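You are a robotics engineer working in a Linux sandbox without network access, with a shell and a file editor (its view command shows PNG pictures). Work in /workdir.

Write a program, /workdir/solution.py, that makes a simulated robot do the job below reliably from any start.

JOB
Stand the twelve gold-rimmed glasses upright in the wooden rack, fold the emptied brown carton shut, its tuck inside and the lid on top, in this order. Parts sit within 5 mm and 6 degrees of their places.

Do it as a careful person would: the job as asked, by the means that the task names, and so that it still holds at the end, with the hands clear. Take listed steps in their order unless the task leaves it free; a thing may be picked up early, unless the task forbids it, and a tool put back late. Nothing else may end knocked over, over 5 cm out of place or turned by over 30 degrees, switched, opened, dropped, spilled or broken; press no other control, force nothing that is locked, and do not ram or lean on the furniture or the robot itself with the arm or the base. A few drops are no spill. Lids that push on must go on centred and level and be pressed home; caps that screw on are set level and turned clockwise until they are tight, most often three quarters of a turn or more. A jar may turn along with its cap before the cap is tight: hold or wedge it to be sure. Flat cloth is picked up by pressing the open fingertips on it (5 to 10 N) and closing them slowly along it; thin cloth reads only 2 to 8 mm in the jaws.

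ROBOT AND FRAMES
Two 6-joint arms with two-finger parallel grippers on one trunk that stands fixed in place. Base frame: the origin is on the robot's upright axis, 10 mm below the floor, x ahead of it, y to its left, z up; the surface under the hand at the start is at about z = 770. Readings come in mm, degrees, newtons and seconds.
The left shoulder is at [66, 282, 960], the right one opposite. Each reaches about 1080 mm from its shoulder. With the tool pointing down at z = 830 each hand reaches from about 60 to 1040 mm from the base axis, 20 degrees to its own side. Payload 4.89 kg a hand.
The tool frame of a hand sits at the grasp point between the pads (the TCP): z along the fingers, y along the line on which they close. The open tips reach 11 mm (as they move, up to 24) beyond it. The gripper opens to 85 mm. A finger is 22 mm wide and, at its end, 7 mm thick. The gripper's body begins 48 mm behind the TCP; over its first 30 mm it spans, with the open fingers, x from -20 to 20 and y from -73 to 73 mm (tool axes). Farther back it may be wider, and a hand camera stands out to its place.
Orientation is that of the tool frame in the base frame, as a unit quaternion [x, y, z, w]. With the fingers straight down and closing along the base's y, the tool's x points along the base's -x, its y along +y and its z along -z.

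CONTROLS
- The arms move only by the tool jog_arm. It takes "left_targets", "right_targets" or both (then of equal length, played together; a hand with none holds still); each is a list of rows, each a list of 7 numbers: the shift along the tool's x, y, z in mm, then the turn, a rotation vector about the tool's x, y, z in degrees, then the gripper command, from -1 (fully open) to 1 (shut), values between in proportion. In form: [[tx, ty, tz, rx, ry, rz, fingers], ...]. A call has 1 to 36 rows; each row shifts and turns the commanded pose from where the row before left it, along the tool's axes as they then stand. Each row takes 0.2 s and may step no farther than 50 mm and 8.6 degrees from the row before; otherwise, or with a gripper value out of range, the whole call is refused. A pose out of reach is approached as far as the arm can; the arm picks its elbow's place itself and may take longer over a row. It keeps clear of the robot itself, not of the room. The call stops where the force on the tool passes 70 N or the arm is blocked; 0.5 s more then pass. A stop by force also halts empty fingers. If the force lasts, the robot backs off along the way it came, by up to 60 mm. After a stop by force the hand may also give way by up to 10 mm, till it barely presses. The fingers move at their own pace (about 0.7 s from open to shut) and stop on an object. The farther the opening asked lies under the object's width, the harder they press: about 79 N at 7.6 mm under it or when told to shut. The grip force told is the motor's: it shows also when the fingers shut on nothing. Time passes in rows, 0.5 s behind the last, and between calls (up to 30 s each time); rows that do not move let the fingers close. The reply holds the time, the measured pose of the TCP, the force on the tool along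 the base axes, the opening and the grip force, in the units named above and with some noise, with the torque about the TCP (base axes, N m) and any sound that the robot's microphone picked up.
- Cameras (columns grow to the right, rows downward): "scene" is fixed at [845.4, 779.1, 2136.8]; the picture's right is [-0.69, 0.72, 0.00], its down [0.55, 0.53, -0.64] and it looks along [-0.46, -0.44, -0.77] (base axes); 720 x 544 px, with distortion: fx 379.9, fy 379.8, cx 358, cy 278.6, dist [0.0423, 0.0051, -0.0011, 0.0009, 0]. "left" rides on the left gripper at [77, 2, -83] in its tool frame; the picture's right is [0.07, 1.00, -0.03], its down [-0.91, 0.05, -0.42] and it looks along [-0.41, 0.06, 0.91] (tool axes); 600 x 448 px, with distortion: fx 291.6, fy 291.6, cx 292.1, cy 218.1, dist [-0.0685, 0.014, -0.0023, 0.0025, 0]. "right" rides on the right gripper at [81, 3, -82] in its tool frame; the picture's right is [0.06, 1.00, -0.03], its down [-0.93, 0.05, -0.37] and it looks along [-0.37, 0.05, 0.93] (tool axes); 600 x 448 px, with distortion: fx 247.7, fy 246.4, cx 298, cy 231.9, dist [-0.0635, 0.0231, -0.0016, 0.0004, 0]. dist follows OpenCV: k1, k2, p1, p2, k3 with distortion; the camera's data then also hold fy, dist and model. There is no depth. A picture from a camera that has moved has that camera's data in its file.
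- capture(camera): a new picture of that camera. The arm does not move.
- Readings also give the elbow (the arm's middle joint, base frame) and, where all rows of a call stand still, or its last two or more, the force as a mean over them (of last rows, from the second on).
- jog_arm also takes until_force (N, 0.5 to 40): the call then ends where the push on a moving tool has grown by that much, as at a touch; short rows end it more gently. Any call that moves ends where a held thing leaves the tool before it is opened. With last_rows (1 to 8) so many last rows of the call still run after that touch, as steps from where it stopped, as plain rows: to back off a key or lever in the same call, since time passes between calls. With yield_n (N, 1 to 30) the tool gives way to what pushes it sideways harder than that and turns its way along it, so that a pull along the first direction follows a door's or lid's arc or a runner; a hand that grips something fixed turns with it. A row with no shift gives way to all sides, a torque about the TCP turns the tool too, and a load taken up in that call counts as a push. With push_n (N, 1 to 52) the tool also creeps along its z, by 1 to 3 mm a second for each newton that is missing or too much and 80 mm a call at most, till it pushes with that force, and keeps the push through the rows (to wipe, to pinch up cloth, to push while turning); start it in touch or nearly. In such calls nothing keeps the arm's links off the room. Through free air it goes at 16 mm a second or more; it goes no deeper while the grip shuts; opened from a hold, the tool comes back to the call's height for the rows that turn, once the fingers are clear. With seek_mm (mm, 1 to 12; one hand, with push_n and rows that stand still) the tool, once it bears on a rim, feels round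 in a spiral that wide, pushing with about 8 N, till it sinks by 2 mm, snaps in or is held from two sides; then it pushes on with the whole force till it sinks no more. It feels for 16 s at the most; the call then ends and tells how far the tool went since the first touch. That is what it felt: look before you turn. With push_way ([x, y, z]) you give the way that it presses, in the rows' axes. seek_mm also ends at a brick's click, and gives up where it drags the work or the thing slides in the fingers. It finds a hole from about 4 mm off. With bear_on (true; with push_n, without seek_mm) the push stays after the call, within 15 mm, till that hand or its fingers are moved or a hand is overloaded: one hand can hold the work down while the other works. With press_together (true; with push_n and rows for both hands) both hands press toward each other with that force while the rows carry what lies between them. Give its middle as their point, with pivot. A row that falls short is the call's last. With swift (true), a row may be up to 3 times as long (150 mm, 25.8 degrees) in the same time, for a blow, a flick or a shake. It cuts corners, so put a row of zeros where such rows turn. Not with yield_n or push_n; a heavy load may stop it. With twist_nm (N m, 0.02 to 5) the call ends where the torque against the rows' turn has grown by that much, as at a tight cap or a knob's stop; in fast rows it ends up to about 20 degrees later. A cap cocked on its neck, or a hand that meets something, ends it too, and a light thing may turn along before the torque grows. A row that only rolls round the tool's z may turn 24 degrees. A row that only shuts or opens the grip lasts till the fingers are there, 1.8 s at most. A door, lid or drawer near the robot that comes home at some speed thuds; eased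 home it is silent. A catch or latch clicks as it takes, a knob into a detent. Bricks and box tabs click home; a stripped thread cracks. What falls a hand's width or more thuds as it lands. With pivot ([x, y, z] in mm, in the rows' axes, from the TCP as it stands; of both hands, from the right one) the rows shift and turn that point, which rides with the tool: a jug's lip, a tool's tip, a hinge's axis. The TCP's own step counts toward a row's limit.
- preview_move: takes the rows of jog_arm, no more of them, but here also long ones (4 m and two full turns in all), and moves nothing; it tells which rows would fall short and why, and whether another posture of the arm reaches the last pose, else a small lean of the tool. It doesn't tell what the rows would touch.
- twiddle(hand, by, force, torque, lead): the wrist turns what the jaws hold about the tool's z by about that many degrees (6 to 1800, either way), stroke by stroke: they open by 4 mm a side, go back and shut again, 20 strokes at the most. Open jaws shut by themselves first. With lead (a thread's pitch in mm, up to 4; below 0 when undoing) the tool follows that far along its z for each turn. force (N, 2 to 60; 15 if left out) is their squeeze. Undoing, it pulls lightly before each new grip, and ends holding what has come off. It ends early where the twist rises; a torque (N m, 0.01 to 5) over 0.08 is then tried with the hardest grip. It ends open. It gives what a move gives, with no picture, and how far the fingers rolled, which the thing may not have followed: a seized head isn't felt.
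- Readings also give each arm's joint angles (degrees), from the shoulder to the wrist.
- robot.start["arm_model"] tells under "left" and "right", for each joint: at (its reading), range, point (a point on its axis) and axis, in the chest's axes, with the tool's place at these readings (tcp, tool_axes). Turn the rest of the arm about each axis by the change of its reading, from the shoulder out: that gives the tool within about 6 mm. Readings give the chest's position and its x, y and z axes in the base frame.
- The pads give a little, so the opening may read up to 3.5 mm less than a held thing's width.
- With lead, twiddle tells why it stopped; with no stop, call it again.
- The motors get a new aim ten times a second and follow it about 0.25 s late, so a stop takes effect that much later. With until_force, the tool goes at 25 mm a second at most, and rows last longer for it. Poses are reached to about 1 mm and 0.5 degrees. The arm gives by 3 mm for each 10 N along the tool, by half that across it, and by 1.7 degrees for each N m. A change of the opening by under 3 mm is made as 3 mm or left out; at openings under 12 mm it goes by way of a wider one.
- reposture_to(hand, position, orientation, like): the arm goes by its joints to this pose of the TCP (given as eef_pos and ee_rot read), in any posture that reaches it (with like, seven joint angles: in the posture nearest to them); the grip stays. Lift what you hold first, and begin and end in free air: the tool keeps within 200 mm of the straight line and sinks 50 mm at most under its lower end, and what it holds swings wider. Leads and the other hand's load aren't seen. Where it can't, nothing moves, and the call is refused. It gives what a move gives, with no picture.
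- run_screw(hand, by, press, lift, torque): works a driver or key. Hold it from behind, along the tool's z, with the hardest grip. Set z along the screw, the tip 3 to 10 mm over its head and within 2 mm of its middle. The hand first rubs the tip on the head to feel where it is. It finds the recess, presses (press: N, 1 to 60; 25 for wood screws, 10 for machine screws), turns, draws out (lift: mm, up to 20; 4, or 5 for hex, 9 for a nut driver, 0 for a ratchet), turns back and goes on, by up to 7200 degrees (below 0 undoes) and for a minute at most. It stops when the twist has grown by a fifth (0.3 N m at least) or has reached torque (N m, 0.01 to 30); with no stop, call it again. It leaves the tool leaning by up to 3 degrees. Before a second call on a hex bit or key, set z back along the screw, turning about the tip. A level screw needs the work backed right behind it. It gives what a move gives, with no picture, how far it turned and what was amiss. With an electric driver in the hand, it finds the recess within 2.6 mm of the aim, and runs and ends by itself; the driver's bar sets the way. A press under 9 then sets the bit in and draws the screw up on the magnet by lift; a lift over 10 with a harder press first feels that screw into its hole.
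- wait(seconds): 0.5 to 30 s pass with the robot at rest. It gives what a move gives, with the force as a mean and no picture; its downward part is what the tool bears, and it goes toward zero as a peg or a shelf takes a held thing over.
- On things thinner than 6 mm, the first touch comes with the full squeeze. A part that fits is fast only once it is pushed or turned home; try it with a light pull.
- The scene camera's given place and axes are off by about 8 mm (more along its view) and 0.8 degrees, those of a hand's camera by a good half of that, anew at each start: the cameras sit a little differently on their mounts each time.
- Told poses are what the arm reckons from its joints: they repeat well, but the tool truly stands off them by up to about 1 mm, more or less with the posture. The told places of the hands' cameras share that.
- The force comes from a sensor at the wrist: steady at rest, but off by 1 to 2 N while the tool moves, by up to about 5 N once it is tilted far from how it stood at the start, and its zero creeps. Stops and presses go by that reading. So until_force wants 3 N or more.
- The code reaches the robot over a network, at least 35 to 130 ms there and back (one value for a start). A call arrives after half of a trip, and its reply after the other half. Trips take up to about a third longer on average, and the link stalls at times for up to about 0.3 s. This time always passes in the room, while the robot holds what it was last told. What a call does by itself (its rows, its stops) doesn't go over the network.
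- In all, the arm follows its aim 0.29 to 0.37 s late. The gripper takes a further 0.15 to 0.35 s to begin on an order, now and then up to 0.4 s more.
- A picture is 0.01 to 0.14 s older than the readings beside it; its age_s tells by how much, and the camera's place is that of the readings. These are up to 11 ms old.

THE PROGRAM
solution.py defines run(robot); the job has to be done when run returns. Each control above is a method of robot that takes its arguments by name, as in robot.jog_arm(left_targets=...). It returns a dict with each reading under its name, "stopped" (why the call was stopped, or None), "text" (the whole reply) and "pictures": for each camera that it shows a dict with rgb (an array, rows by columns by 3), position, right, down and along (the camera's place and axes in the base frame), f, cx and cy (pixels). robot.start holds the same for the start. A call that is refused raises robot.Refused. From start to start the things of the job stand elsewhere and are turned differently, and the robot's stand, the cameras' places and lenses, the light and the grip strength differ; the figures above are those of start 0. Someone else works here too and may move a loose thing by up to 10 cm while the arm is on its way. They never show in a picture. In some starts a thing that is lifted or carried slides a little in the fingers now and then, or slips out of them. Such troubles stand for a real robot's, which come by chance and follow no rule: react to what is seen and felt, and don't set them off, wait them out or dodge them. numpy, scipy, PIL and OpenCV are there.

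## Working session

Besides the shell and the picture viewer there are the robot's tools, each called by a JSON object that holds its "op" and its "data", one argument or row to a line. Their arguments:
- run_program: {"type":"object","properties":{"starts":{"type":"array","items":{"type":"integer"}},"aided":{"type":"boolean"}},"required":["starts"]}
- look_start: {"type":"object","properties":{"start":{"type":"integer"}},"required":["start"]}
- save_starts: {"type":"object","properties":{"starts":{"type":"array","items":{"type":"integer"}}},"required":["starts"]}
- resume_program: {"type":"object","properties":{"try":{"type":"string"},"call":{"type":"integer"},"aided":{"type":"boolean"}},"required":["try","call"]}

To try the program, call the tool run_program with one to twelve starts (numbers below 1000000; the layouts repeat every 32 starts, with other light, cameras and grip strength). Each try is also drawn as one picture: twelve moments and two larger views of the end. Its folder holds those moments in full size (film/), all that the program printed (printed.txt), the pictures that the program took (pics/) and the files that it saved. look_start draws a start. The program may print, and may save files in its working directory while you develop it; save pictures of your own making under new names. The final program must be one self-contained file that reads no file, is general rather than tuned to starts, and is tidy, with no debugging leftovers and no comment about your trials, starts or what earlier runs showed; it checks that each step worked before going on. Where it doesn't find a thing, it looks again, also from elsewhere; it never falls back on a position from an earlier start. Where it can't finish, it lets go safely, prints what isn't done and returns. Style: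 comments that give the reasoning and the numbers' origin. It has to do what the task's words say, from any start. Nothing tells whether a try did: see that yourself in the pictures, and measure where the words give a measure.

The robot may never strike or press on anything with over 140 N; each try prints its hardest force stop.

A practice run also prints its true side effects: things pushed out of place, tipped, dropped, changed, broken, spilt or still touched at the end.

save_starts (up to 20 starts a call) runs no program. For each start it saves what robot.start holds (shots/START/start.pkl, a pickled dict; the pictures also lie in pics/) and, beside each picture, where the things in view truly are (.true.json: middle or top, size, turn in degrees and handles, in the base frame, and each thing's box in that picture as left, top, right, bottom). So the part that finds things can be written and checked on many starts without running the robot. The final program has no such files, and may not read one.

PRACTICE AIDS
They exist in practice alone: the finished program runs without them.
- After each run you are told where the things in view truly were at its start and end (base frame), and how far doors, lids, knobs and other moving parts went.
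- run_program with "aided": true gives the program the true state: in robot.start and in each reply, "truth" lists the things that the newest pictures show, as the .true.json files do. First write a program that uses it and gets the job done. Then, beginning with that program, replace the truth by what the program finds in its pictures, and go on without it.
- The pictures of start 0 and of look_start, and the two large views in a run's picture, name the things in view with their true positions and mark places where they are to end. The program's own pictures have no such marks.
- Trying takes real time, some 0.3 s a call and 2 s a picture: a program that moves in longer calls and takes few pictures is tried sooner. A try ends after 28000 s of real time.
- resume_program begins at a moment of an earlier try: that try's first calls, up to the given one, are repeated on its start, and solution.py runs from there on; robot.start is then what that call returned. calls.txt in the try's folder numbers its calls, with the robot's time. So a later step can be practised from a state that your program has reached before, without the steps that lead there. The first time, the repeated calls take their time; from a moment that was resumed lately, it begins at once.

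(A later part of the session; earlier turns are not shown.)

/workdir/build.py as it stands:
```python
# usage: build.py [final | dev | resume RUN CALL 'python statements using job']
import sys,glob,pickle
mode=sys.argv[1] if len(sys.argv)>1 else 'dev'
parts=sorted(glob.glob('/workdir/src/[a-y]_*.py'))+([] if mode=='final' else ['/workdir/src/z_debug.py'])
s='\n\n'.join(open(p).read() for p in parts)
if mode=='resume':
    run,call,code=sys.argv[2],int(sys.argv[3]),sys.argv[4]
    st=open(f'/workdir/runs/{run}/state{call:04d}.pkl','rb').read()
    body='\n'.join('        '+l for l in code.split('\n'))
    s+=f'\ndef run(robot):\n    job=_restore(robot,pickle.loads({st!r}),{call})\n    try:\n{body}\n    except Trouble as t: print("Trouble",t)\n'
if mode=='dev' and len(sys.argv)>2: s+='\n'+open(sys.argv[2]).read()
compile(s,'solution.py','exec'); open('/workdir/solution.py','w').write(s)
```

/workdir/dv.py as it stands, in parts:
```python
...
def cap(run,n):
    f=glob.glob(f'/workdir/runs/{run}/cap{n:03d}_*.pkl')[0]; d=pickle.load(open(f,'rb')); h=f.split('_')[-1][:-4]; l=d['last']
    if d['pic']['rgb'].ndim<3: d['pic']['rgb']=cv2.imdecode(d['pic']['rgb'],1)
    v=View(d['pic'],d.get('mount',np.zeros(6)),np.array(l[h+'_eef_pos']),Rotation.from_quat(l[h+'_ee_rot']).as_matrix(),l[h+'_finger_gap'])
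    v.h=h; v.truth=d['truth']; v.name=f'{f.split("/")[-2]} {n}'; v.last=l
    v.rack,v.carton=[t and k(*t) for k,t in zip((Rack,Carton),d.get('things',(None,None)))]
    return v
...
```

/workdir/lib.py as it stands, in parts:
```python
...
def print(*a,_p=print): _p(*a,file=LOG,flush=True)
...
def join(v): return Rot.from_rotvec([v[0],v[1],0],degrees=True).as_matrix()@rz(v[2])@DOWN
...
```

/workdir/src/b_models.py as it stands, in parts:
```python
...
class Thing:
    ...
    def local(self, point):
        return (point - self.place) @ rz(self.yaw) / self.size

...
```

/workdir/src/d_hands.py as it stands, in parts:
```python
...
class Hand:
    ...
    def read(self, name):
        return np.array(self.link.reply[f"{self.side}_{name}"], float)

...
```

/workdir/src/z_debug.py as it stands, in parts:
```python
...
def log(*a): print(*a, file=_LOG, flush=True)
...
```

{"op": "run_program", "data": {
  "starts": [32,49,62,59],
  "aided": true
}}

```text
start 32: the program ran to its end; ended at 304 s after 143 calls; force stops 0; side effects: none; picture: runs/061_start32/film.png
truly, at the start (base frame, mm): wooden glass rack middle [694.0, -105.0, 778.0], turned -74.0 degrees; gold-rimmed shot glass middle [853.0, 236.0, 803.0], turned -93.0 degrees; gold-rimmed shot glass middle [850.0, 185.0, 803.0], turned -93.0 degrees; gold-rimmed shot glass middle [848.0, 134.0, 803.0], turned -93.0 degrees; gold-rimmed shot glass middle [845.0, 83.0, 803.0], turned -93.0 degrees; gold-rimmed shot glass middle [800.0, 239.0, 803.0], turned -93.0 degrees; gold-rimmed shot glass middle [798.0, 188.0, 803.0], turned -93.0 degrees; gold-rimmed shot glass middle [795.0, 137.0, 803.0], turned -93.0 degrees; gold-rimmed shot glass middle [792.0, 85.0, 803.0], turned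 -93.0 degrees; gold-rimmed shot glass middle [747.0, 242.0, 803.0], turned -93.0 degrees; gold-rimmed shot glass middle [745.0, 191.0, 803.0], turned -93.0 degrees; gold-rimmed shot glass middle [742.0, 139.0, 803.0], turned -93.0 degrees; gold-rimmed shot glass middle [739.0, 88.0, 803.0], turned -93.0 degrees; brown carton middle [796.0, 162.0, 802.0], turned -93.0 degrees; kitchen scale tare button middle [664.0, 374.0, 789.0], slid to -0.0 (shut 0.0, open 2.0); kitchen scale middle [687.0, 474.0, 778.0], turned -46.0 degrees
truly, at the end (base frame, mm): wooden glass rack middle [694.0, -105.0, 778.0], turned -74.0 degrees; gold-rimmed shot glass middle [685.0, -76.0, 809.0], turned -92.0 degrees; gold-rimmed shot glass middle [850.0, 187.0, 803.0], turned -93.0 degrees; gold-rimmed shot glass middle [642.0, -152.0, 809.0], turned -94.0 degrees; gold-rimmed shot glass middle [845.0, 84.0, 803.0], turned -93.0 degrees; gold-rimmed shot glass middle [800.0, 241.0, 803.0], turned -93.0 degrees; gold-rimmed shot glass middle [628.0, -93.0, 809.0], turned -94.0 degrees; gold-rimmed shot glass middle [795.0, 138.0, 803.0], turned -93.0 degrees; gold-rimmed shot glass middle [728.0, 1.0, 809.0], turned -92.0 degrees; gold-rimmed shot glass middle [607.0, -34.0, 809.0], turned -94.0 degrees; gold-rimmed shot glass middle [550.0, 31.0, 801.0], turned 170.0 degrees; gold-rimmed shot glass middle [670.0, -17.0, 809.0], turned -94.0 degrees; gold-rimmed shot glass middle [745.0, -58.0, 809.0], turned 71.0 degrees; brown carton middle [796.0, 164.0, 802.0], turned -93.0 degrees; brown carton slotted tuck middle [606.0, 174.0, 773.0], turned to 78.0 degrees (shut 0.0, open 80.0); brown carton top flap middle [623.0, 173.0, 771.0], turned to 91.1 degrees (shut 0.0, open 100.0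)
truly, parts that move: kitchen scale tare button slides from 0 (shut) to 2 (open) mm: -0 at the start, -0 to -0 on the way, -0 at the end; brown carton lid turns from 0 (shut) to 100 (open) degrees: 60 at the start, 60 to 60.1 on the way, 60.1 at the end; brown carton slotted tuck turns from 0 (shut) to 80 (open) degrees: 40 at the start, 40 to 78 on the way, 78 at the end; brown carton front wall turns from 0 (shut) to 90 (open) degrees: 90 at the start, 90 to 90 on the way, 90 at the end; brown carton back wall turns from 0 (shut) to 90 (open) degrees: 40.1 at the start, 40.1 to 41.3 on the way, 41.3 at the end; brown carton top flap turns from 0 (shut) to 100 (open) degrees: 87.4 at the start, 87.4 to 91.1 on the way, 91.1 at the end
Not done: stopped in row 21 (left hand): the held thing left the tool; the commanded pose is now the measured one

start 49: the program ran to its end; ended at 669 s after 290 calls; force stops 0; side effects: dozen carton is still touched; dozen carton flap is still touched; picture: runs/061_start49/film.png
truly, at the start (base frame, mm): wooden glass rack middle [782.0, -139.0, 770.0], turned -96.0 degrees; gold-rimmed shot glass middle [888.0, 232.0, 796.0], turned -81.0 degrees; gold-rimmed shot glass middle [897.0, 179.0, 796.0], turned -81.0 degrees; gold-rimmed shot glass middle [905.0, 126.0, 796.0], turned -81.0 degrees; gold-rimmed shot glass middle [913.0, 73.0, 796.0], turned -81.0 degrees; gold-rimmed shot glass middle [834.0, 224.0, 796.0], turned -81.0 degrees; gold-rimmed shot glass middle [842.0, 171.0, 796.0], turned -81.0 degrees; gold-rimmed shot glass middle [850.0, 118.0, 796.0], turned -81.0 degrees; gold-rimmed shot glass middle [859.0, 65.0, 796.0], turned -81.0 degrees; gold-rimmed shot glass middle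 [780.0, 215.0, 796.0], turned -81.0 degrees; gold-rimmed shot glass middle [788.0, 162.0, 796.0], turned -81.0 degrees; gold-rimmed shot glass middle [796.0, 109.0, 796.0], turned -81.0 degrees; gold-rimmed shot glass middle [804.0, 56.0, 796.0], turned -81.0 degrees; brown carton middle [846.0, 144.0, 794.0], turned -81.0 degrees; kitchen scale tare button middle [697.0, 421.0, 780.0], slid to -0.0 (shut 0.0, open 2.0); brown carton slotted tuck middle [648.0, 114.0, 773.0], turned to 40.0 degrees (shut 0.0, open 80.0)
truly, at the end (base frame, mm): wooden glass rack middle [724.0, -148.0, 770.0], turned -96.0 degrees; gold-rimmed shot glass middle [727.0, -115.0, 803.0], turned -82.0 degrees; gold-rimmed shot glass middle [649.0, -239.0, 802.0], turned 45.0 degrees; gold-rimmed shot glass middle [796.0, -58.0, 802.0], turned -82.0 degrees; gold-rimmed shot glass middle [713.0, -246.0, 802.0], turned 43.0 degrees; gold-rimmed shot glass middle [722.0, -180.0, 802.0], turned 45.0 degrees; gold-rimmed shot glass middle [733.0, -52.0, 803.0], turned -84.0 degrees; gold-rimmed shot glass middle [779.0, -251.0, 802.0], turned 44.0 degrees; gold-rimmed shot glass middle [655.0, -174.0, 803.0], turned -83.0 degrees; gold-rimmed shot glass middle [669.0, -45.0, 803.0], turned -81.0 degrees; gold-rimmed shot glass middle [784.0, -187.0, 802.0], turned 44.0 degrees; gold-rimmed shot glass middle [665.0, -110.0, 802.0], turned -83.0 degrees; gold-rimmed shot glass middle [791.0, -124.0, 802.0], turned 46.0 degrees; brown carton middle [703.0, 134.0, 794.0], turned -82.0 degrees; brown carton top flap middle [625.0, 123.0, 835.0], turned to -0.0 degrees (shut 0.0, open 100.0); brown carton slotted tuck middle [654.0, 127.0, 833.0], turned to -0.4 degrees (shut 0.0, open 80.0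)
truly, parts that move: kitchen scale tare button slides from 0 (shut) to 2 (open) mm: -0 at the start, -0 to -0 on the way, -0 at the end; brown carton slotted tuck turns from 0 (shut) to 80 (open) degrees: 40 at the start, -2.9 to 40 on the way, -0.4 at the end; brown carton front wall turns from 0 (shut) to 90 (open) degrees: 90 at the start, 89.9 to 90 on the way, 90 at the end; brown carton lid turns from 0 (shut) to 100 (open) degrees: 60 at the start, 60 to 60.5 on the way, 60.5 at the end; brown carton top flap turns from 0 (shut) to 100 (open) degrees: 87.1 at the start, -0 to 91.1 on the way, -0 at the end; brown carton back wall turns from 0 (shut) to 90 (open) degrees: 40.2 at the start, 40.2 to 42.1 on the way, 42.1 at the end
Not done: the flap does not lie flat

start 62: the program ran to its end; ended at 636 s after 261 calls; force stops 0; side effects: none; picture: runs/061_start62/film.png
truly, at the start (base frame, mm): wooden glass rack middle [838.0, -19.0, 761.0], turned -75.0 degrees; gold-rimmed shot glass middle [914.0, 323.0, 784.0], turned -101.0 degrees; gold-rimmed shot glass middle [905.0, 275.0, 784.0], turned -101.0 degrees; gold-rimmed shot glass middle [896.0, 227.0, 784.0], turned -101.0 degrees; gold-rimmed shot glass middle [887.0, 180.0, 784.0], turned -101.0 degrees; gold-rimmed shot glass middle [865.0, 332.0, 784.0], turned -101.0 degrees; gold-rimmed shot glass middle [856.0, 284.0, 784.0], turned -101.0 degrees; gold-rimmed shot glass middle [847.0, 237.0, 784.0], turned -101.0 degrees; gold-rimmed shot glass middle [838.0, 189.0, 784.0], turned -101.0 degrees; gold-rimmed shot glass middle [816.0, 342.0, 784.0], turned -101.0 degrees; gold-rimmed shot glass middle [807.0, 294.0, 784.0], turned -101.0 degrees; gold-rimmed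 shot glass middle [798.0, 246.0, 784.0], turned -101.0 degrees; gold-rimmed shot glass middle [789.0, 198.0, 784.0], turned -101.0 degrees; brown carton middle [851.0, 261.0, 783.0], turned -101.0 degrees; kitchen scale tare button middle [651.0, 475.0, 772.0], slid to -0.0 (shut 0.0, open 2.0); brown carton slotted tuck middle [672.0, 294.0, 764.0], turned to 40.0 degrees (shut 0.0, open 80.0)
truly, at the end (base frame, mm): wooden glass rack middle [770.0, -6.0, 761.0], turned -75.0 degrees; gold-rimmed shot glass middle [721.0, -50.0, 790.0], turned -101.0 degrees; gold-rimmed shot glass middle [735.0, -106.0, 790.0], turned 65.0 degrees; gold-rimmed shot glass middle [804.0, 95.0, 790.0], turned -101.0 degrees; gold-rimmed shot glass middle [793.0, -91.0, 790.0], turned 65.0 degrees; gold-rimmed shot glass middle [777.0, -34.0, 790.0], turned 62.0 degrees; gold-rimmed shot glass middle [747.0, 79.0, 790.0], turned -100.0 degrees; gold-rimmed shot glass middle [848.0, -77.0, 790.0], turned 65.0 degrees; gold-rimmed shot glass middle [762.0, 23.0, 790.0], turned -100.0 degrees; gold-rimmed shot glass middle [689.0, 64.0, 790.0], turned -101.0 degrees; gold-rimmed shot glass middle [834.0, -19.0, 790.0], turned 66.0 degrees; gold-rimmed shot glass middle [706.0, 8.0, 790.0], turned -99.0 degrees; gold-rimmed shot glass middle [818.0, 37.0, 790.0], turned 66.0 degrees; brown carton middle [669.0, 307.0, 784.0], turned -113.0 degrees; brown carton slotted tuck middle [495.0, 381.0, 763.0], turned to 2.1 degrees (shut 0.0, open 80.0); brown carton top flap middle [518.0, 371.0, 754.0], turned to 91.4 degrees (shut 0.0, open 100.0)
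truly, parts that move: kitchen scale tare button slides from 0 (shut) to 2 (open) mm: -0 at the start, -0 to -0 on the way, -0 at the end; brown carton slotted tuck turns from 0 (shut) to 80 (open) degrees: 40 at the start, 2.1 to 40.1 on the way, 2.1 at the end; brown carton lid turns from 0 (shut) to 100 (open) degrees: 60 at the start, 60 to 60.4 on the way, 60.4 at the end; brown carton top flap turns from 0 (shut) to 100 (open) degrees: 87 at the start, 87 to 93.5 on the way, 91.4 at the end; brown carton back wall turns from 0 (shut) to 90 (open) degrees: 40.1 at the start, 40.1 to 41.6 on the way, 41.6 at the end; brown carton front wall turns from 0 (shut) to 90 (open) degrees: 90 at the start, 90 to 90 on the way, 90 at the end
Not done: the carton was lost from sight while folding

start 59: the program ran to its end; ended at 609 s after 266 calls; force stops 0; side effects: dozen carton tuck is still touched; picture: runs/061_start59/film.png
truly, at the start (base frame, mm): wooden glass rack middle [696.0, -190.0, 762.0], turned -86.0 degrees; gold-rimmed shot glass middle [863.0, 127.0, 786.0], turned -115.0 degrees; gold-rimmed shot glass middle [842.0, 82.0, 786.0], turned -115.0 degrees; gold-rimmed shot glass middle [820.0, 36.0, 786.0], turned -115.0 degrees; gold-rimmed shot glass middle [799.0, -9.0, 786.0], turned -115.0 degrees; gold-rimmed shot glass middle [817.0, 150.0, 786.0], turned -115.0 degrees; gold-rimmed shot glass middle [795.0, 104.0, 786.0], turned -115.0 degrees; gold-rimmed shot glass middle [774.0, 58.0, 786.0], turned -115.0 degrees; gold-rimmed shot glass middle [752.0, 13.0, 786.0], turned -115.0 degrees; gold-rimmed shot glass middle [770.0, 172.0, 786.0], turned -115.0 degrees; gold-rimmed shot glass middle [748.0, 126.0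, 786.0], turned -115.0 degrees; gold-rimmed shot glass middle [727.0, 81.0, 786.0], turned -115.0 degrees; gold-rimmed shot glass middle [705.0, 35.0, 786.0], turned -115.0 degrees; brown carton middle [784.0, 81.0, 785.0], turned -115.0 degrees; kitchen scale tare button middle [601.0, 347.0, 772.0], slid to -0.0 (shut 0.0, open 2.0); brown carton slotted tuck middle [613.0, 162.0, 765.0], turned to 40.0 degrees (shut 0.0, open 80.0)
truly, at the end (base frame, mm): wooden glass rack middle [696.0, -190.0, 762.0], turned -86.0 degrees; gold-rimmed shot glass middle [750.0, -95.0, 793.0], turned -114.0 degrees; gold-rimmed shot glass middle [640.0, -285.0, 792.0], turned 52.0 degrees; gold-rimmed shot glass middle [636.0, -223.0, 792.0], turned -115.0 degrees; gold-rimmed shot glass middle [701.0, -282.0, 792.0], turned 59.0 degrees; gold-rimmed shot glass middle [697.0, -220.0, 792.0], turned 55.0 degrees; gold-rimmed shot glass middle [632.0, -163.0, 792.0], turned -115.0 degrees; gold-rimmed shot glass middle [762.0, -278.0, 793.0], turned 58.0 degrees; gold-rimmed shot glass middle [694.0, -159.0, 793.0], turned -114.0 degrees; gold-rimmed shot glass middle [629.0, -102.0, 792.0], turned -115.0 degrees; gold-rimmed shot glass middle [757.0, -217.0, 792.0], turned 53.0 degrees; gold-rimmed shot glass middle [690.0, -98.0, 793.0], turned -115.0 degrees; gold-rimmed shot glass middle [755.0, -156.0, 792.0], turned 55.0 degrees; brown carton middle [787.0, 51.0, 831.0], turned -113.0 degrees; brown carton slotted tuck middle [617.0, 116.0, 917.0], turned to -20.0 degrees (shut 0.0, open 80.0); brown carton top flap middle [639.0, 108.0, 898.0], turned to 107.8 degrees (shut 0.0, open 100.0)
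truly, parts that move: kitchen scale tare button slides from 0 (shut) to 2 (open) mm: -0 at the start, -0 to -0 on the way, -0 at the end; brown carton slotted tuck turns from 0 (shut) to 80 (open) degrees: 40 at the start, -20 to 42 on the way, -20 at the end; brown carton lid turns from 0 (shut) to 100 (open) degrees: 60 at the start, 60 to 60.4 on the way, 60.4 at the end; brown carton front wall turns from 0 (shut) to 90 (open) degrees: 90 at the start, 90 to 90 on the way, 90 at the end; brown carton back wall turns from 0 (shut) to 90 (open) degrees: 40.1 at the start, 40.1 to 41.6 on the way, 41.6 at the end; brown carton top flap turns from 0 (shut) to 100 (open) degrees: 87 at the start, 87 to 107.8 on the way, 107.8 at the end
Not done: the carton was lost from sight while folding
```

```bash
cd /workdir && cat > tl.sh <<'EOF'
# usage: tl.sh run pattern [width]: log from the last match of pattern on
f=runs/$1/log.txt; n=$(grep -n "$2" $f | tail -1 | cut -d: -f1); tail -n +$n $f | sed -E 's/  */ /g; s/\[ /[/g; s/ \]/]/g; s/([a-z_]+<[a-z_]+)<[a-z_<]*/\1/; s/stopped in row/row/; s/\((left|right) hand\): the force on the tool chan.*/touch/; s/ tilt \[-?0. -?0. -?0.\]//' | grep -v "TROUBLE \(unpack\|fold \|weigh\)" | cut -c1-${3:-150}
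EOF
sh tl.sh 061_start32 "== rack_upturned"; sh tl.sh 061_start49 "== fold_flap"; sh tl.sh 061_start62 "== fold ("; sh tl.sh 061_start59 "== fold ("; python3 dv.py .8 3 061_start32 35 061_start62 61 62 061_start59 59 60; ls runs/061_start62/cap* runs/061_start59/cap* | grep -B1 cap001 | head -0
```

```text
== rack_upturned ((0 2)) after call 137
c138 l t286 look<approach [738.5 199. 893.8] e [-0.4 -0. 0.1] F [0. -0.3 -0.2] gap 43.3 
c139 CAP 35 left look<approach fwall=90.0 tflap=87.9
 fit carton[795.9 164.8 769.] -2.9 1.007 q0.98 seen0.85
c140 l t291 grip<make_room [739.3 199. 848.6] e [0.8 -0.4 5.] F [-1.7 -0.8 11.1] gap 38.0 
c141 l t294 grip<release [766.4 196.9 850.3] e [0.5 -0.8 0.7] F [-0.6 -1.4 1.8] gap 44.3 
c142 l t299 grip<take_by_foot [771. 198.7 838.4] e [0.6 -0.1 0.4] F [0.3 -0.6 0.7] gap 39.3 
c143 l t304 arrive<hand_over [561.7 100.1 930.9] e [122.3 44.4 32.7] F [0.7 -0.5 0.5] gap 34.4 row 21 (left hand): the held thing left the tool; the c
!! TROUBLE rack_upturned Slipped('row 21 (left hand): the held thing left the tool; the commanded pose is now the measured one')
== fold_flap () after call 284
c285 l t657 look<fold_flap [675.3 184.6 970.3] e [-1.3 -0.2 0.3] F [0.3 0.6 0.3] gap 0.0 
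c286 CAP 62 left look<fold_flap tflap=90.8 stuck=-0.4
 fit carton[701.9 133.5 760.3] 8.3 1.049 q0.98 seen0.80
c287 l t659 bear_down<fold_flap [755.9 195.9 855.5] e [0.4 0.2 -0.4] F [0.4 -0.1 0.6] gap 0.0 
c288 l t661 bear_down<fold_flap [755.9 195.7 851.2] e [0.4 0. -4.7] F [-2. 0.5 9.] gap 0.0 
c289 r t667 bear_down<fold_flap [640.4 65.1 863.1] e [2.3 0.3 3.8] F [-1.9 -2.5 7.8] gap 0.0 thud, thud, thud 
c290 r t669 bear_down<fold_flap [640.4 65. 862.6] e [2.3 0.2 3.3] F [-0.6 -2.7 15.] gap 0.0 
 lowest 72.7
!! TROUBLE fold_flap Trouble('the flap does not lie flat')
== fold () after call 250
c251 l t608 look<approach [739.6 330.2 931.3] e [0.2 -0.2 -0.5] F [-0.1 -0.9 0.1] gap 40.4 
c252 CAP 59 left look<approach fwall=90.0 stuck=40.1
 fit carton[852.6 262.1 751.8] -10.4 0.947 q0.95 seen0.86
c253 l t610 arrive<pull [678.8 367.6 815.3] e [-0.1 -0.3 0.4] F [1. -0.6 0.4] gap 40.4 
c254 l t613 grip<pull [679.5 368.2 787.5] e [0.6 0.3 2.6] F [0.2 -0.6 5.4] gap 1.6 
c255 l t619 pull<fold [423.7 400.9 791.6] e [1. -1.5 0.8] F [0.6 -0.5 0.2] gap 1.6 
== raise_front () after call 255
c256 l t624 raise_front<fold [526.2 382.2 876.2] e [-0.6 -1.2 5.6] F [-12.5 3.7 21.7] gap 2.0 
c257 r t628 arrive<raise_front [394.6 267. 825.7] e [-2.3 -1.8 1.3] F [1.5 -0.3 -0.2] gap 0.0 
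c258 r t631 raise_front<fold [464.2 265.9 833.2] e [0.2 0.2 -0.2] F [1.4 -0.4 -0.7] gap 0.0 
c259 l t633 raise_front<fold [566.3 426.2 879.2] e [2.5 -1.3 -0.6] F [0.6 0.6 1.] gap 14.0 
== fold_flap () after call 259
c260 l t636 look<fold_flap [586.3 346.4 940.7] e [1.5 -1.7 -0.6] F [0.5 -0.6 0.3] gap 0.0 
c261 CAP 60 left look<fold_flap stuck=2.1 tflap=91.4
 fit carton[668.9 306.4 751.8] -23.0 0.947 q1.00 seen0.92
!! TROUBLE fold_flap Trouble('the carton was lost from sight while folding')
== fold () after call 255
c256 l t584 look<approach [691.7 182.8 938.7] e [0.4 -0.3 -0.7] F [0.2 0.1 -0.5] gap 40.3 
c257 CAP 57 left look<approach fwall=90.0 stuck=40.1
 fit carton[788.8 88.6 753.3] -22.8 0.980 q1.00 seen0.84
c258 l t586 arrive<pull [637.3 233.9 816.5] e [0.4 -0.3 0.] F [1. -0.1 -0.2] gap 40.3 
c259 l t589 grip<pull [637.1 234.2 787.5] e [0.2 0. 1.] F [0.6 0. 1.8] gap 1.6 
c260 l t593 pull<fold [493.5 276.1 792.2] e [-0.2 0.1 -0.3] F [0.5 -0.3 -0.5] gap 1.6 
== raise_front () after call 260
c261 l t597 raise_front<fold [595.6 233.9 879.] e [1.9 -0.1 3.3] F [-3.1 4.3 10.1] gap 1.6 
c262 r t601 arrive<raise_front [436.5 135.7 828.8] e [-2.8 -0. 0.8] F [-0.1 -1.8 -0.2] gap 0.0 
c263 r t603 raise_front<fold [506.3 128.9 837.6] e [0.5 0.1 0.3] F [-0.6 -1.8 -0.3] gap 0.0 
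c264 l t606 raise_front<fold [640. 269.6 884.9] e [0.6 0.6 -0.1] F [-3.6 3.3 2.] gap 14.1 
== fold_flap () after call 264
c265 l t609 look<fold_flap [646.1 185.2 949.5] e [0.7 0.2 0.3] F [0.8 0.2 -0.6] gap 1.6 
c266 CAP 58 left look<fold_flap stuck=-20.0 tflap=107.8
 fit carton[774.2 73. 753.3] -27.9 0.980 q0.24 seen0.97
!! TROUBLE fold_flap Trouble('the carton was lost from sight while folding')Traceback (most recent call last):
  File "/workdir/dv.py", line 30, in <module>
    if a.isdigit(): ims.append(draw(cap(run,int(a))))
                                    ~~~^^^^^^^^^^^^
  File "/workdir/dv.py", line 5, in cap
    f=glob.glob(f'/workdir/runs/{run}/cap{n:03d}_*.pkl')[0]; d=pickle.load(open(f,'rb')); h=f.split('_')[-1][:-4]; l=d['last']
      ~~~~~~~~~~~~~~~~~~~~~~~~~~~~~~~~~~~~~~~~~~~~~~~~~~^^^
IndexError: list index out of range
```

View /workdir/v/a.png

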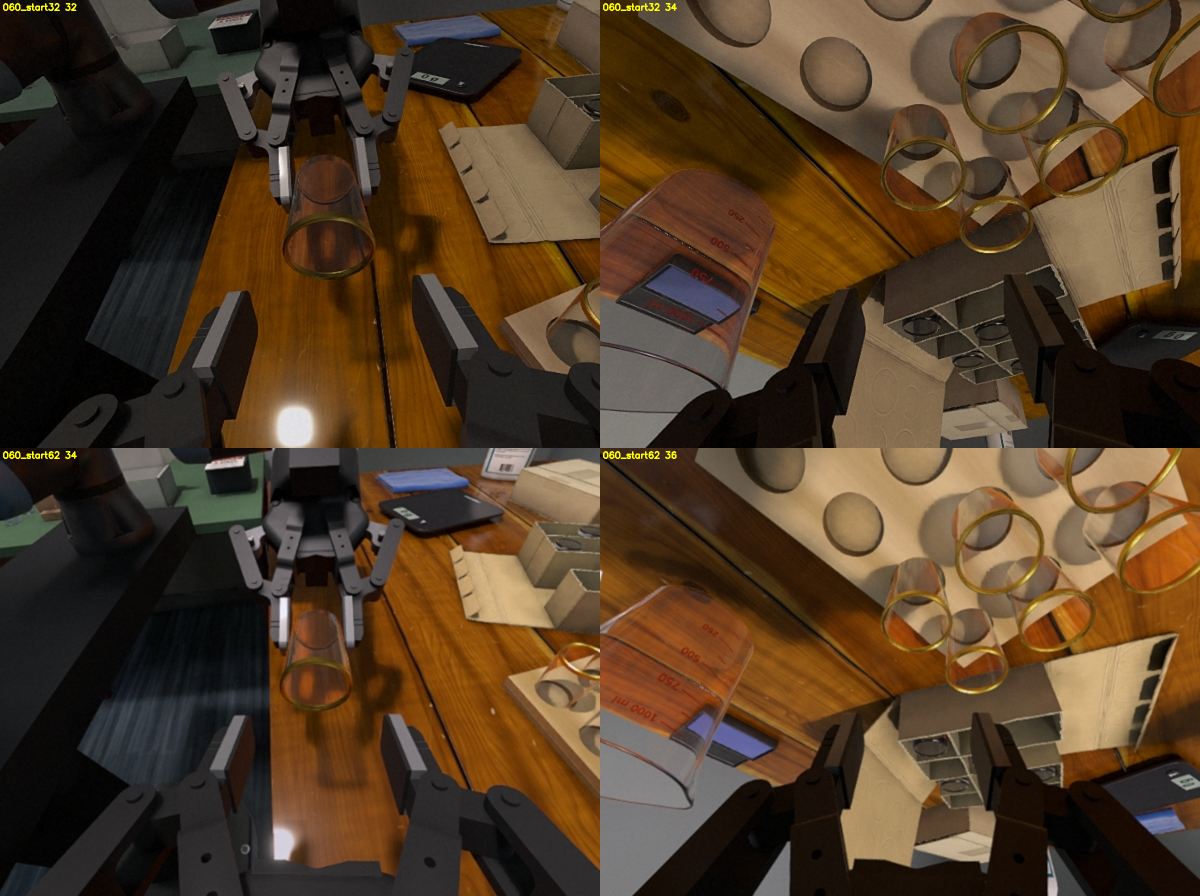

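```bash
cd /workdir && python3 dv.py .9 2 061_start62 59 60 061_start59 57 58; python3 - <<'EOF'
exec(open('dv.py').read())
for run in ('061_start32','061_start49','061_start62','061_start59'):
    seen={}
    for n in range(11,30):
        v=cap(run,n)
        for t in v.truth:
            if 'pivot' in t and 'brown' in t['name'] and t['name'] not in seen: seen[t['name']]=(v.carton.local(np.array(t['pivot']))[[0,2]].round(1),v.carton.local(np.array(t['centre']))[[0,2]].round(1))
    print(run,'%.3f'%v.carton.size,' '.join(f'{k[13:]} {a}{b}' for k,(a,b) in sorted(seen.items())))
EOF
```

```text
061_start32 1.007 back wall [79.7  1.9][101.5  27.8] front wall [-80.5   1.9][-113.3    1.9] lid [123.4  53.6][134.3 115.1] slotted tuck [-198.2    4.9][-192.2   11.9] top flap [-146.6    1.9][-172.4    3.9]
061_start49 1.049 back wall [80.6  2.6][102.8  28.3] front wall [-81.2   2.6][-114.     2.6] lid [124.   54.1][135.6 115.1] slotted tuck [-198.9    4.5][-192.1   12.1] top flap [-146.8    2.6][-172.9    1.6]
061_start62 0.947 back wall [81.5  2.3][103.   28.7] front wall [-80.5   2.3][-113.8    2.3] lid [125.4  55.1][136.1 116.3] slotted tuck [-200.3    5.5][-192.7   12.9] top flap [-146.5    2.3][-173.4    4.4]
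061_start59 0.980 back wall [80.   1.8][102.4  27.3] front wall [-81.2   1.8][-114.1    1.8] lid [123.8  53.8][135.2 115.1] top flap [-147.     1.8][-173.9    2.8]
```

View /workdir/v/a.png

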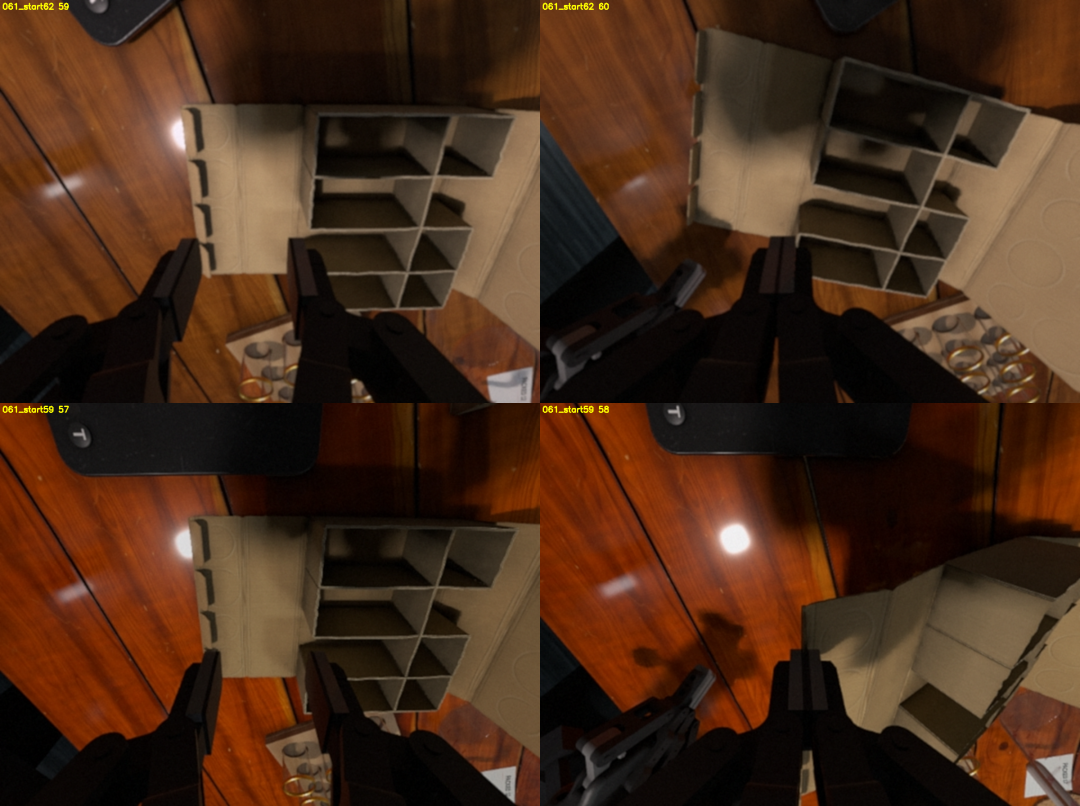

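```bash
cd /workdir && sed -n 8,30p e14.py | cut -c1-200; python3 build.py resume 061_start59 255 '
f,s,L,R=job.folder,job.scene,job.left,job.right; c=s.carton
f.pull(lambda: 140*rz(c.yaw)@-X)
def pin(a,b):
    crease=c.at(FRONT_CREASE+FRONT_WALL*ray(a)+FLAP*ray(a+b)+1.5*CELL_WIDTH*Y); tool=rz(c.yaw)@ry(a+b)@rz(-90)@DOWN
    return crease-31*tool[:,2],tool
T=rx(35)@DOWN
v=R.to(*f.touching(T,[26,-100,170],Z),0).look(); s.sight(v,c,10)
R.to(*f.touching(T,[26,-51,69],Z),step=20); R.bear_down(10)
for b in np.linspace(5,48,12): L.to(*pin(0,b))
L.go(); job.left.link.call("capture",camera="right"); job.left.link.call("capture",camera="left")
L.fingers(14).by(-30*L.tool[:,2]).by(50*L.tool[:,0]).look()
L.to(c.at([-130,100,150]),rz(c.yaw-90)@DOWN).pause(10).look()
R.by(80*Z).go()
'
```

```text
    def on(R,w,n,v):
        V=H@R.T; return Q(w,v)-V[np.argmin(V@rz(yaw)@[n[0],0,n[1]])],R
    b.cmd[Rt]=(b.cmd[Rt][0]-2*Z,b.cmd[Rt][1])
    b.go(Rt,[on(RR,[-50,70],[0,1],-35),on(RR,[-67,69.5],[0,1],-35)],step=5); b.still(Rt,4,push_n=8,push_way=[float(x) for x in RR.T@-Z],bear_on=True)
    b.go(L,[(b.cmd[L][0]+130*Z+[30,0,0],RL)]); sync(b,L)
    T=hinge(b,(L,Rt),True); a0=49
    def lid(a,l): return on(RL,B0+68*e(90+a)+97*e(l+a),e(l+a+90),40)
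    p=lid(a0,75)[0]
    b.go(L,[(np.r_[p[:2],769+225],RL),(p,RL)])
    b.go(L,[lid(a0,l) for l in np.linspace(75,30,8)]); b.still(L,3); hinge(b,(L,))
    b.go(L,[lid(a0,l) for l in np.linspace(30,45,8)]); b.still(L,3); hinge(b,(L,))
    b.go(L,[lid(a0,l) for l in np.linspace(45,0,8)]); b.still(L,3); hinge(b,(L,))
    b.go(L,[lid(a,0) for a in np.linspace(a0,20,8)]); b.still(L,3); hinge(b,(L,))
    b.go(L,[lid(a,0) for a in np.linspace(20,2,8)]); b.still(L,3); hinge(b,(L,))
    b.still(L,5,push_n=8); hinge(b,(L,Rt),True); sync(b,L); p=b.cmd[L][0]
    for k in (6,16): b.go(L,[(p+k*Z,RL)],step=2); b.still(L,3); hinge(b,(L,))
```

{"op": "resume_program", "data": {
  "try": "061_start59",
  "call": 255,
  "aided": true
}}

```text
start 59: the program ran to its end; ended at 611 s after 19 calls; force stops 0; side effects: none; picture: runs/062_start59/film.png
truly, at the start (base frame, mm): wooden glass rack middle [696.0, -190.0, 762.0], turned -86.0 degrees; gold-rimmed shot glass middle [863.0, 127.0, 786.0], turned -115.0 degrees; gold-rimmed shot glass middle [842.0, 82.0, 786.0], turned -115.0 degrees; gold-rimmed shot glass middle [820.0, 36.0, 786.0], turned -115.0 degrees; gold-rimmed shot glass middle [799.0, -9.0, 786.0], turned -115.0 degrees; gold-rimmed shot glass middle [817.0, 150.0, 786.0], turned -115.0 degrees; gold-rimmed shot glass middle [795.0, 104.0, 786.0], turned -115.0 degrees; gold-rimmed shot glass middle [774.0, 58.0, 786.0], turned -115.0 degrees; gold-rimmed shot glass middle [752.0, 13.0, 786.0], turned -115.0 degrees; gold-rimmed shot glass middle [770.0, 172.0, 786.0], turned -115.0 degrees; gold-rimmed shot glass middle [748.0, 126.0, 786.0], turned -115.0 degrees; gold-rimmed shot glass middle [727.0, 81.0, 786.0], turned -115.0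 degrees; gold-rimmed shot glass middle [705.0, 35.0, 786.0], turned -115.0 degrees; brown carton middle [784.0, 81.0, 785.0], turned -115.0 degrees; kitchen scale tare button middle [601.0, 347.0, 772.0], slid to -0.0 (shut 0.0, open 2.0); brown carton slotted tuck middle [613.0, 162.0, 765.0], turned to 40.0 degrees (shut 0.0, open 80.0)
truly, at the end (base frame, mm): wooden glass rack middle [696.0, -190.0, 762.0], turned -86.0 degrees; gold-rimmed shot glass middle [750.0, -95.0, 793.0], turned -114.0 degrees; gold-rimmed shot glass middle [640.0, -285.0, 792.0], turned 52.0 degrees; gold-rimmed shot glass middle [636.0, -223.0, 792.0], turned -115.0 degrees; gold-rimmed shot glass middle [701.0, -282.0, 792.0], turned 59.0 degrees; gold-rimmed shot glass middle [697.0, -220.0, 792.0], turned 55.0 degrees; gold-rimmed shot glass middle [632.0, -163.0, 792.0], turned -115.0 degrees; gold-rimmed shot glass middle [762.0, -278.0, 793.0], turned 58.0 degrees; gold-rimmed shot glass middle [694.0, -159.0, 793.0], turned -114.0 degrees; gold-rimmed shot glass middle [629.0, -102.0, 792.0], turned -115.0 degrees; gold-rimmed shot glass middle [757.0, -217.0, 792.0], turned 53.0 degrees; gold-rimmed shot glass middle [690.0, -98.0, 793.0], turned -115.0 degrees; gold-rimmed shot glass middle [755.0, -156.0, 792.0], turned 55.0 degrees; brown carton middle [660.0, 141.0, 785.0], turned -115.0 degrees; kitchen scale tare button middle [601.0, 347.0, 772.0], slid to -0.0 (shut 0.0, open 2.0); brown carton slotted tuck middle [488.0, 220.0, 788.0], turned to 10.2 degrees (shut 0.0, open 80.0)
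truly, parts that move: kitchen scale tare button slides from 0 (shut) to 2 (open) mm: -0 at the start, -0 to -0 on the way, -0 at the end; brown carton slotted tuck turns from 0 (shut) to 80 (open) degrees: 40 at the start, 0.7 to 40.1 on the way, 10.2 at the end; brown carton lid turns from 0 (shut) to 100 (open) degrees: 60 at the start, 60 to 60.4 on the way, 60.4 at the end; brown carton front wall turns from 0 (shut) to 90 (open) degrees: 90 at the start, 90 to 90 on the way, 90 at the end; brown carton back wall turns from 0 (shut) to 90 (open) degrees: 40.1 at the start, 40.1 to 48.3 on the way, 48.3 at the end; brown carton top flap turns from 0 (shut) to 100 (open) degrees: 87.5 at the start, 62.5 to 91.3 on the way, 62.6 at the end
```

```bash
cd /workdir && sh tl.sh 062_start59 "^c258 "
```

```text
c258 l t584 look<approach [691.6 182.8 938.6] e [0.3 -0.3 -0.8] F [0.2 0. -0.3] gap 40.3 
c259 CAP 1 left look<approach fwall=90.0 stuck=40.1
 fit carton[788.4 88.8 753.3] -22.8 0.980 q1.00 seen0.84
c260 l t586 arrive<pull [637.3 234.3 816.2] e [0.7 -0.1 -0.3] F [0.8 -0.2 -0.5] gap 40.3 
c261 l t589 grip<pull [636.4 234.2 788.3] e [-0.2 -0.2 1.8] F [0.9 -0.5 2.8] gap 1.6 
c262 l t593 pull [508.2 287.7 792.4] e [-1. -0.3 -0.1] F [0.5 -0.3 -0.5] gap 1.6 
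c263 r t596 look [629.6 33.9 943.2] e [0.2 -0.4 0.] F [-0.8 -1. 1.2] gap 0.0 
c264 CAP 2 right look stuck=1.0 tflap=89.0
 fit carton[657.7 142.6 753.3] -22.9 0.980 q1.00 seen0.99
c265 r t598 bear_down [648.4 78.4 844.6] e [0.4 -0.1 0.4] F [-1.1 -0.6 0.6] gap 0.0 
c266 r t600 bear_down [648.6 78.3 837.5] e [0.6 -0.2 -6.7] F [-2.3 -1.4 10.4] gap 0.0 
c267 l t603 [543.1 273.8 819.] e [-1.5 0.7 4.5] F [-6.3 6.7 11.5] gap 1.6 
c268 CAP 3 right stuck=10.1 tflap=62.5
c269 CAP 4 left stuck=10.1 tflap=62.6
c270 l t605 look [583. 310. 834.9] e [-1.5 -0.5 0.3] F [-1.6 1.7 1.4] gap 14.1 
c271 CAP 5 left look bwall=48.2
c272 l t609 look [579.5 282.5 900.8] e [-0.5 -0.2 0.6] F [0.5 -0.3 -0.9] gap 14.1 
c273 CAP 6 left look bwall=48.3
c274 r t611 [647.3 78.5 913.3] e [-0.7 -0. -10.9] F [-0.8 0.2 0.8] gap 0.0 
```

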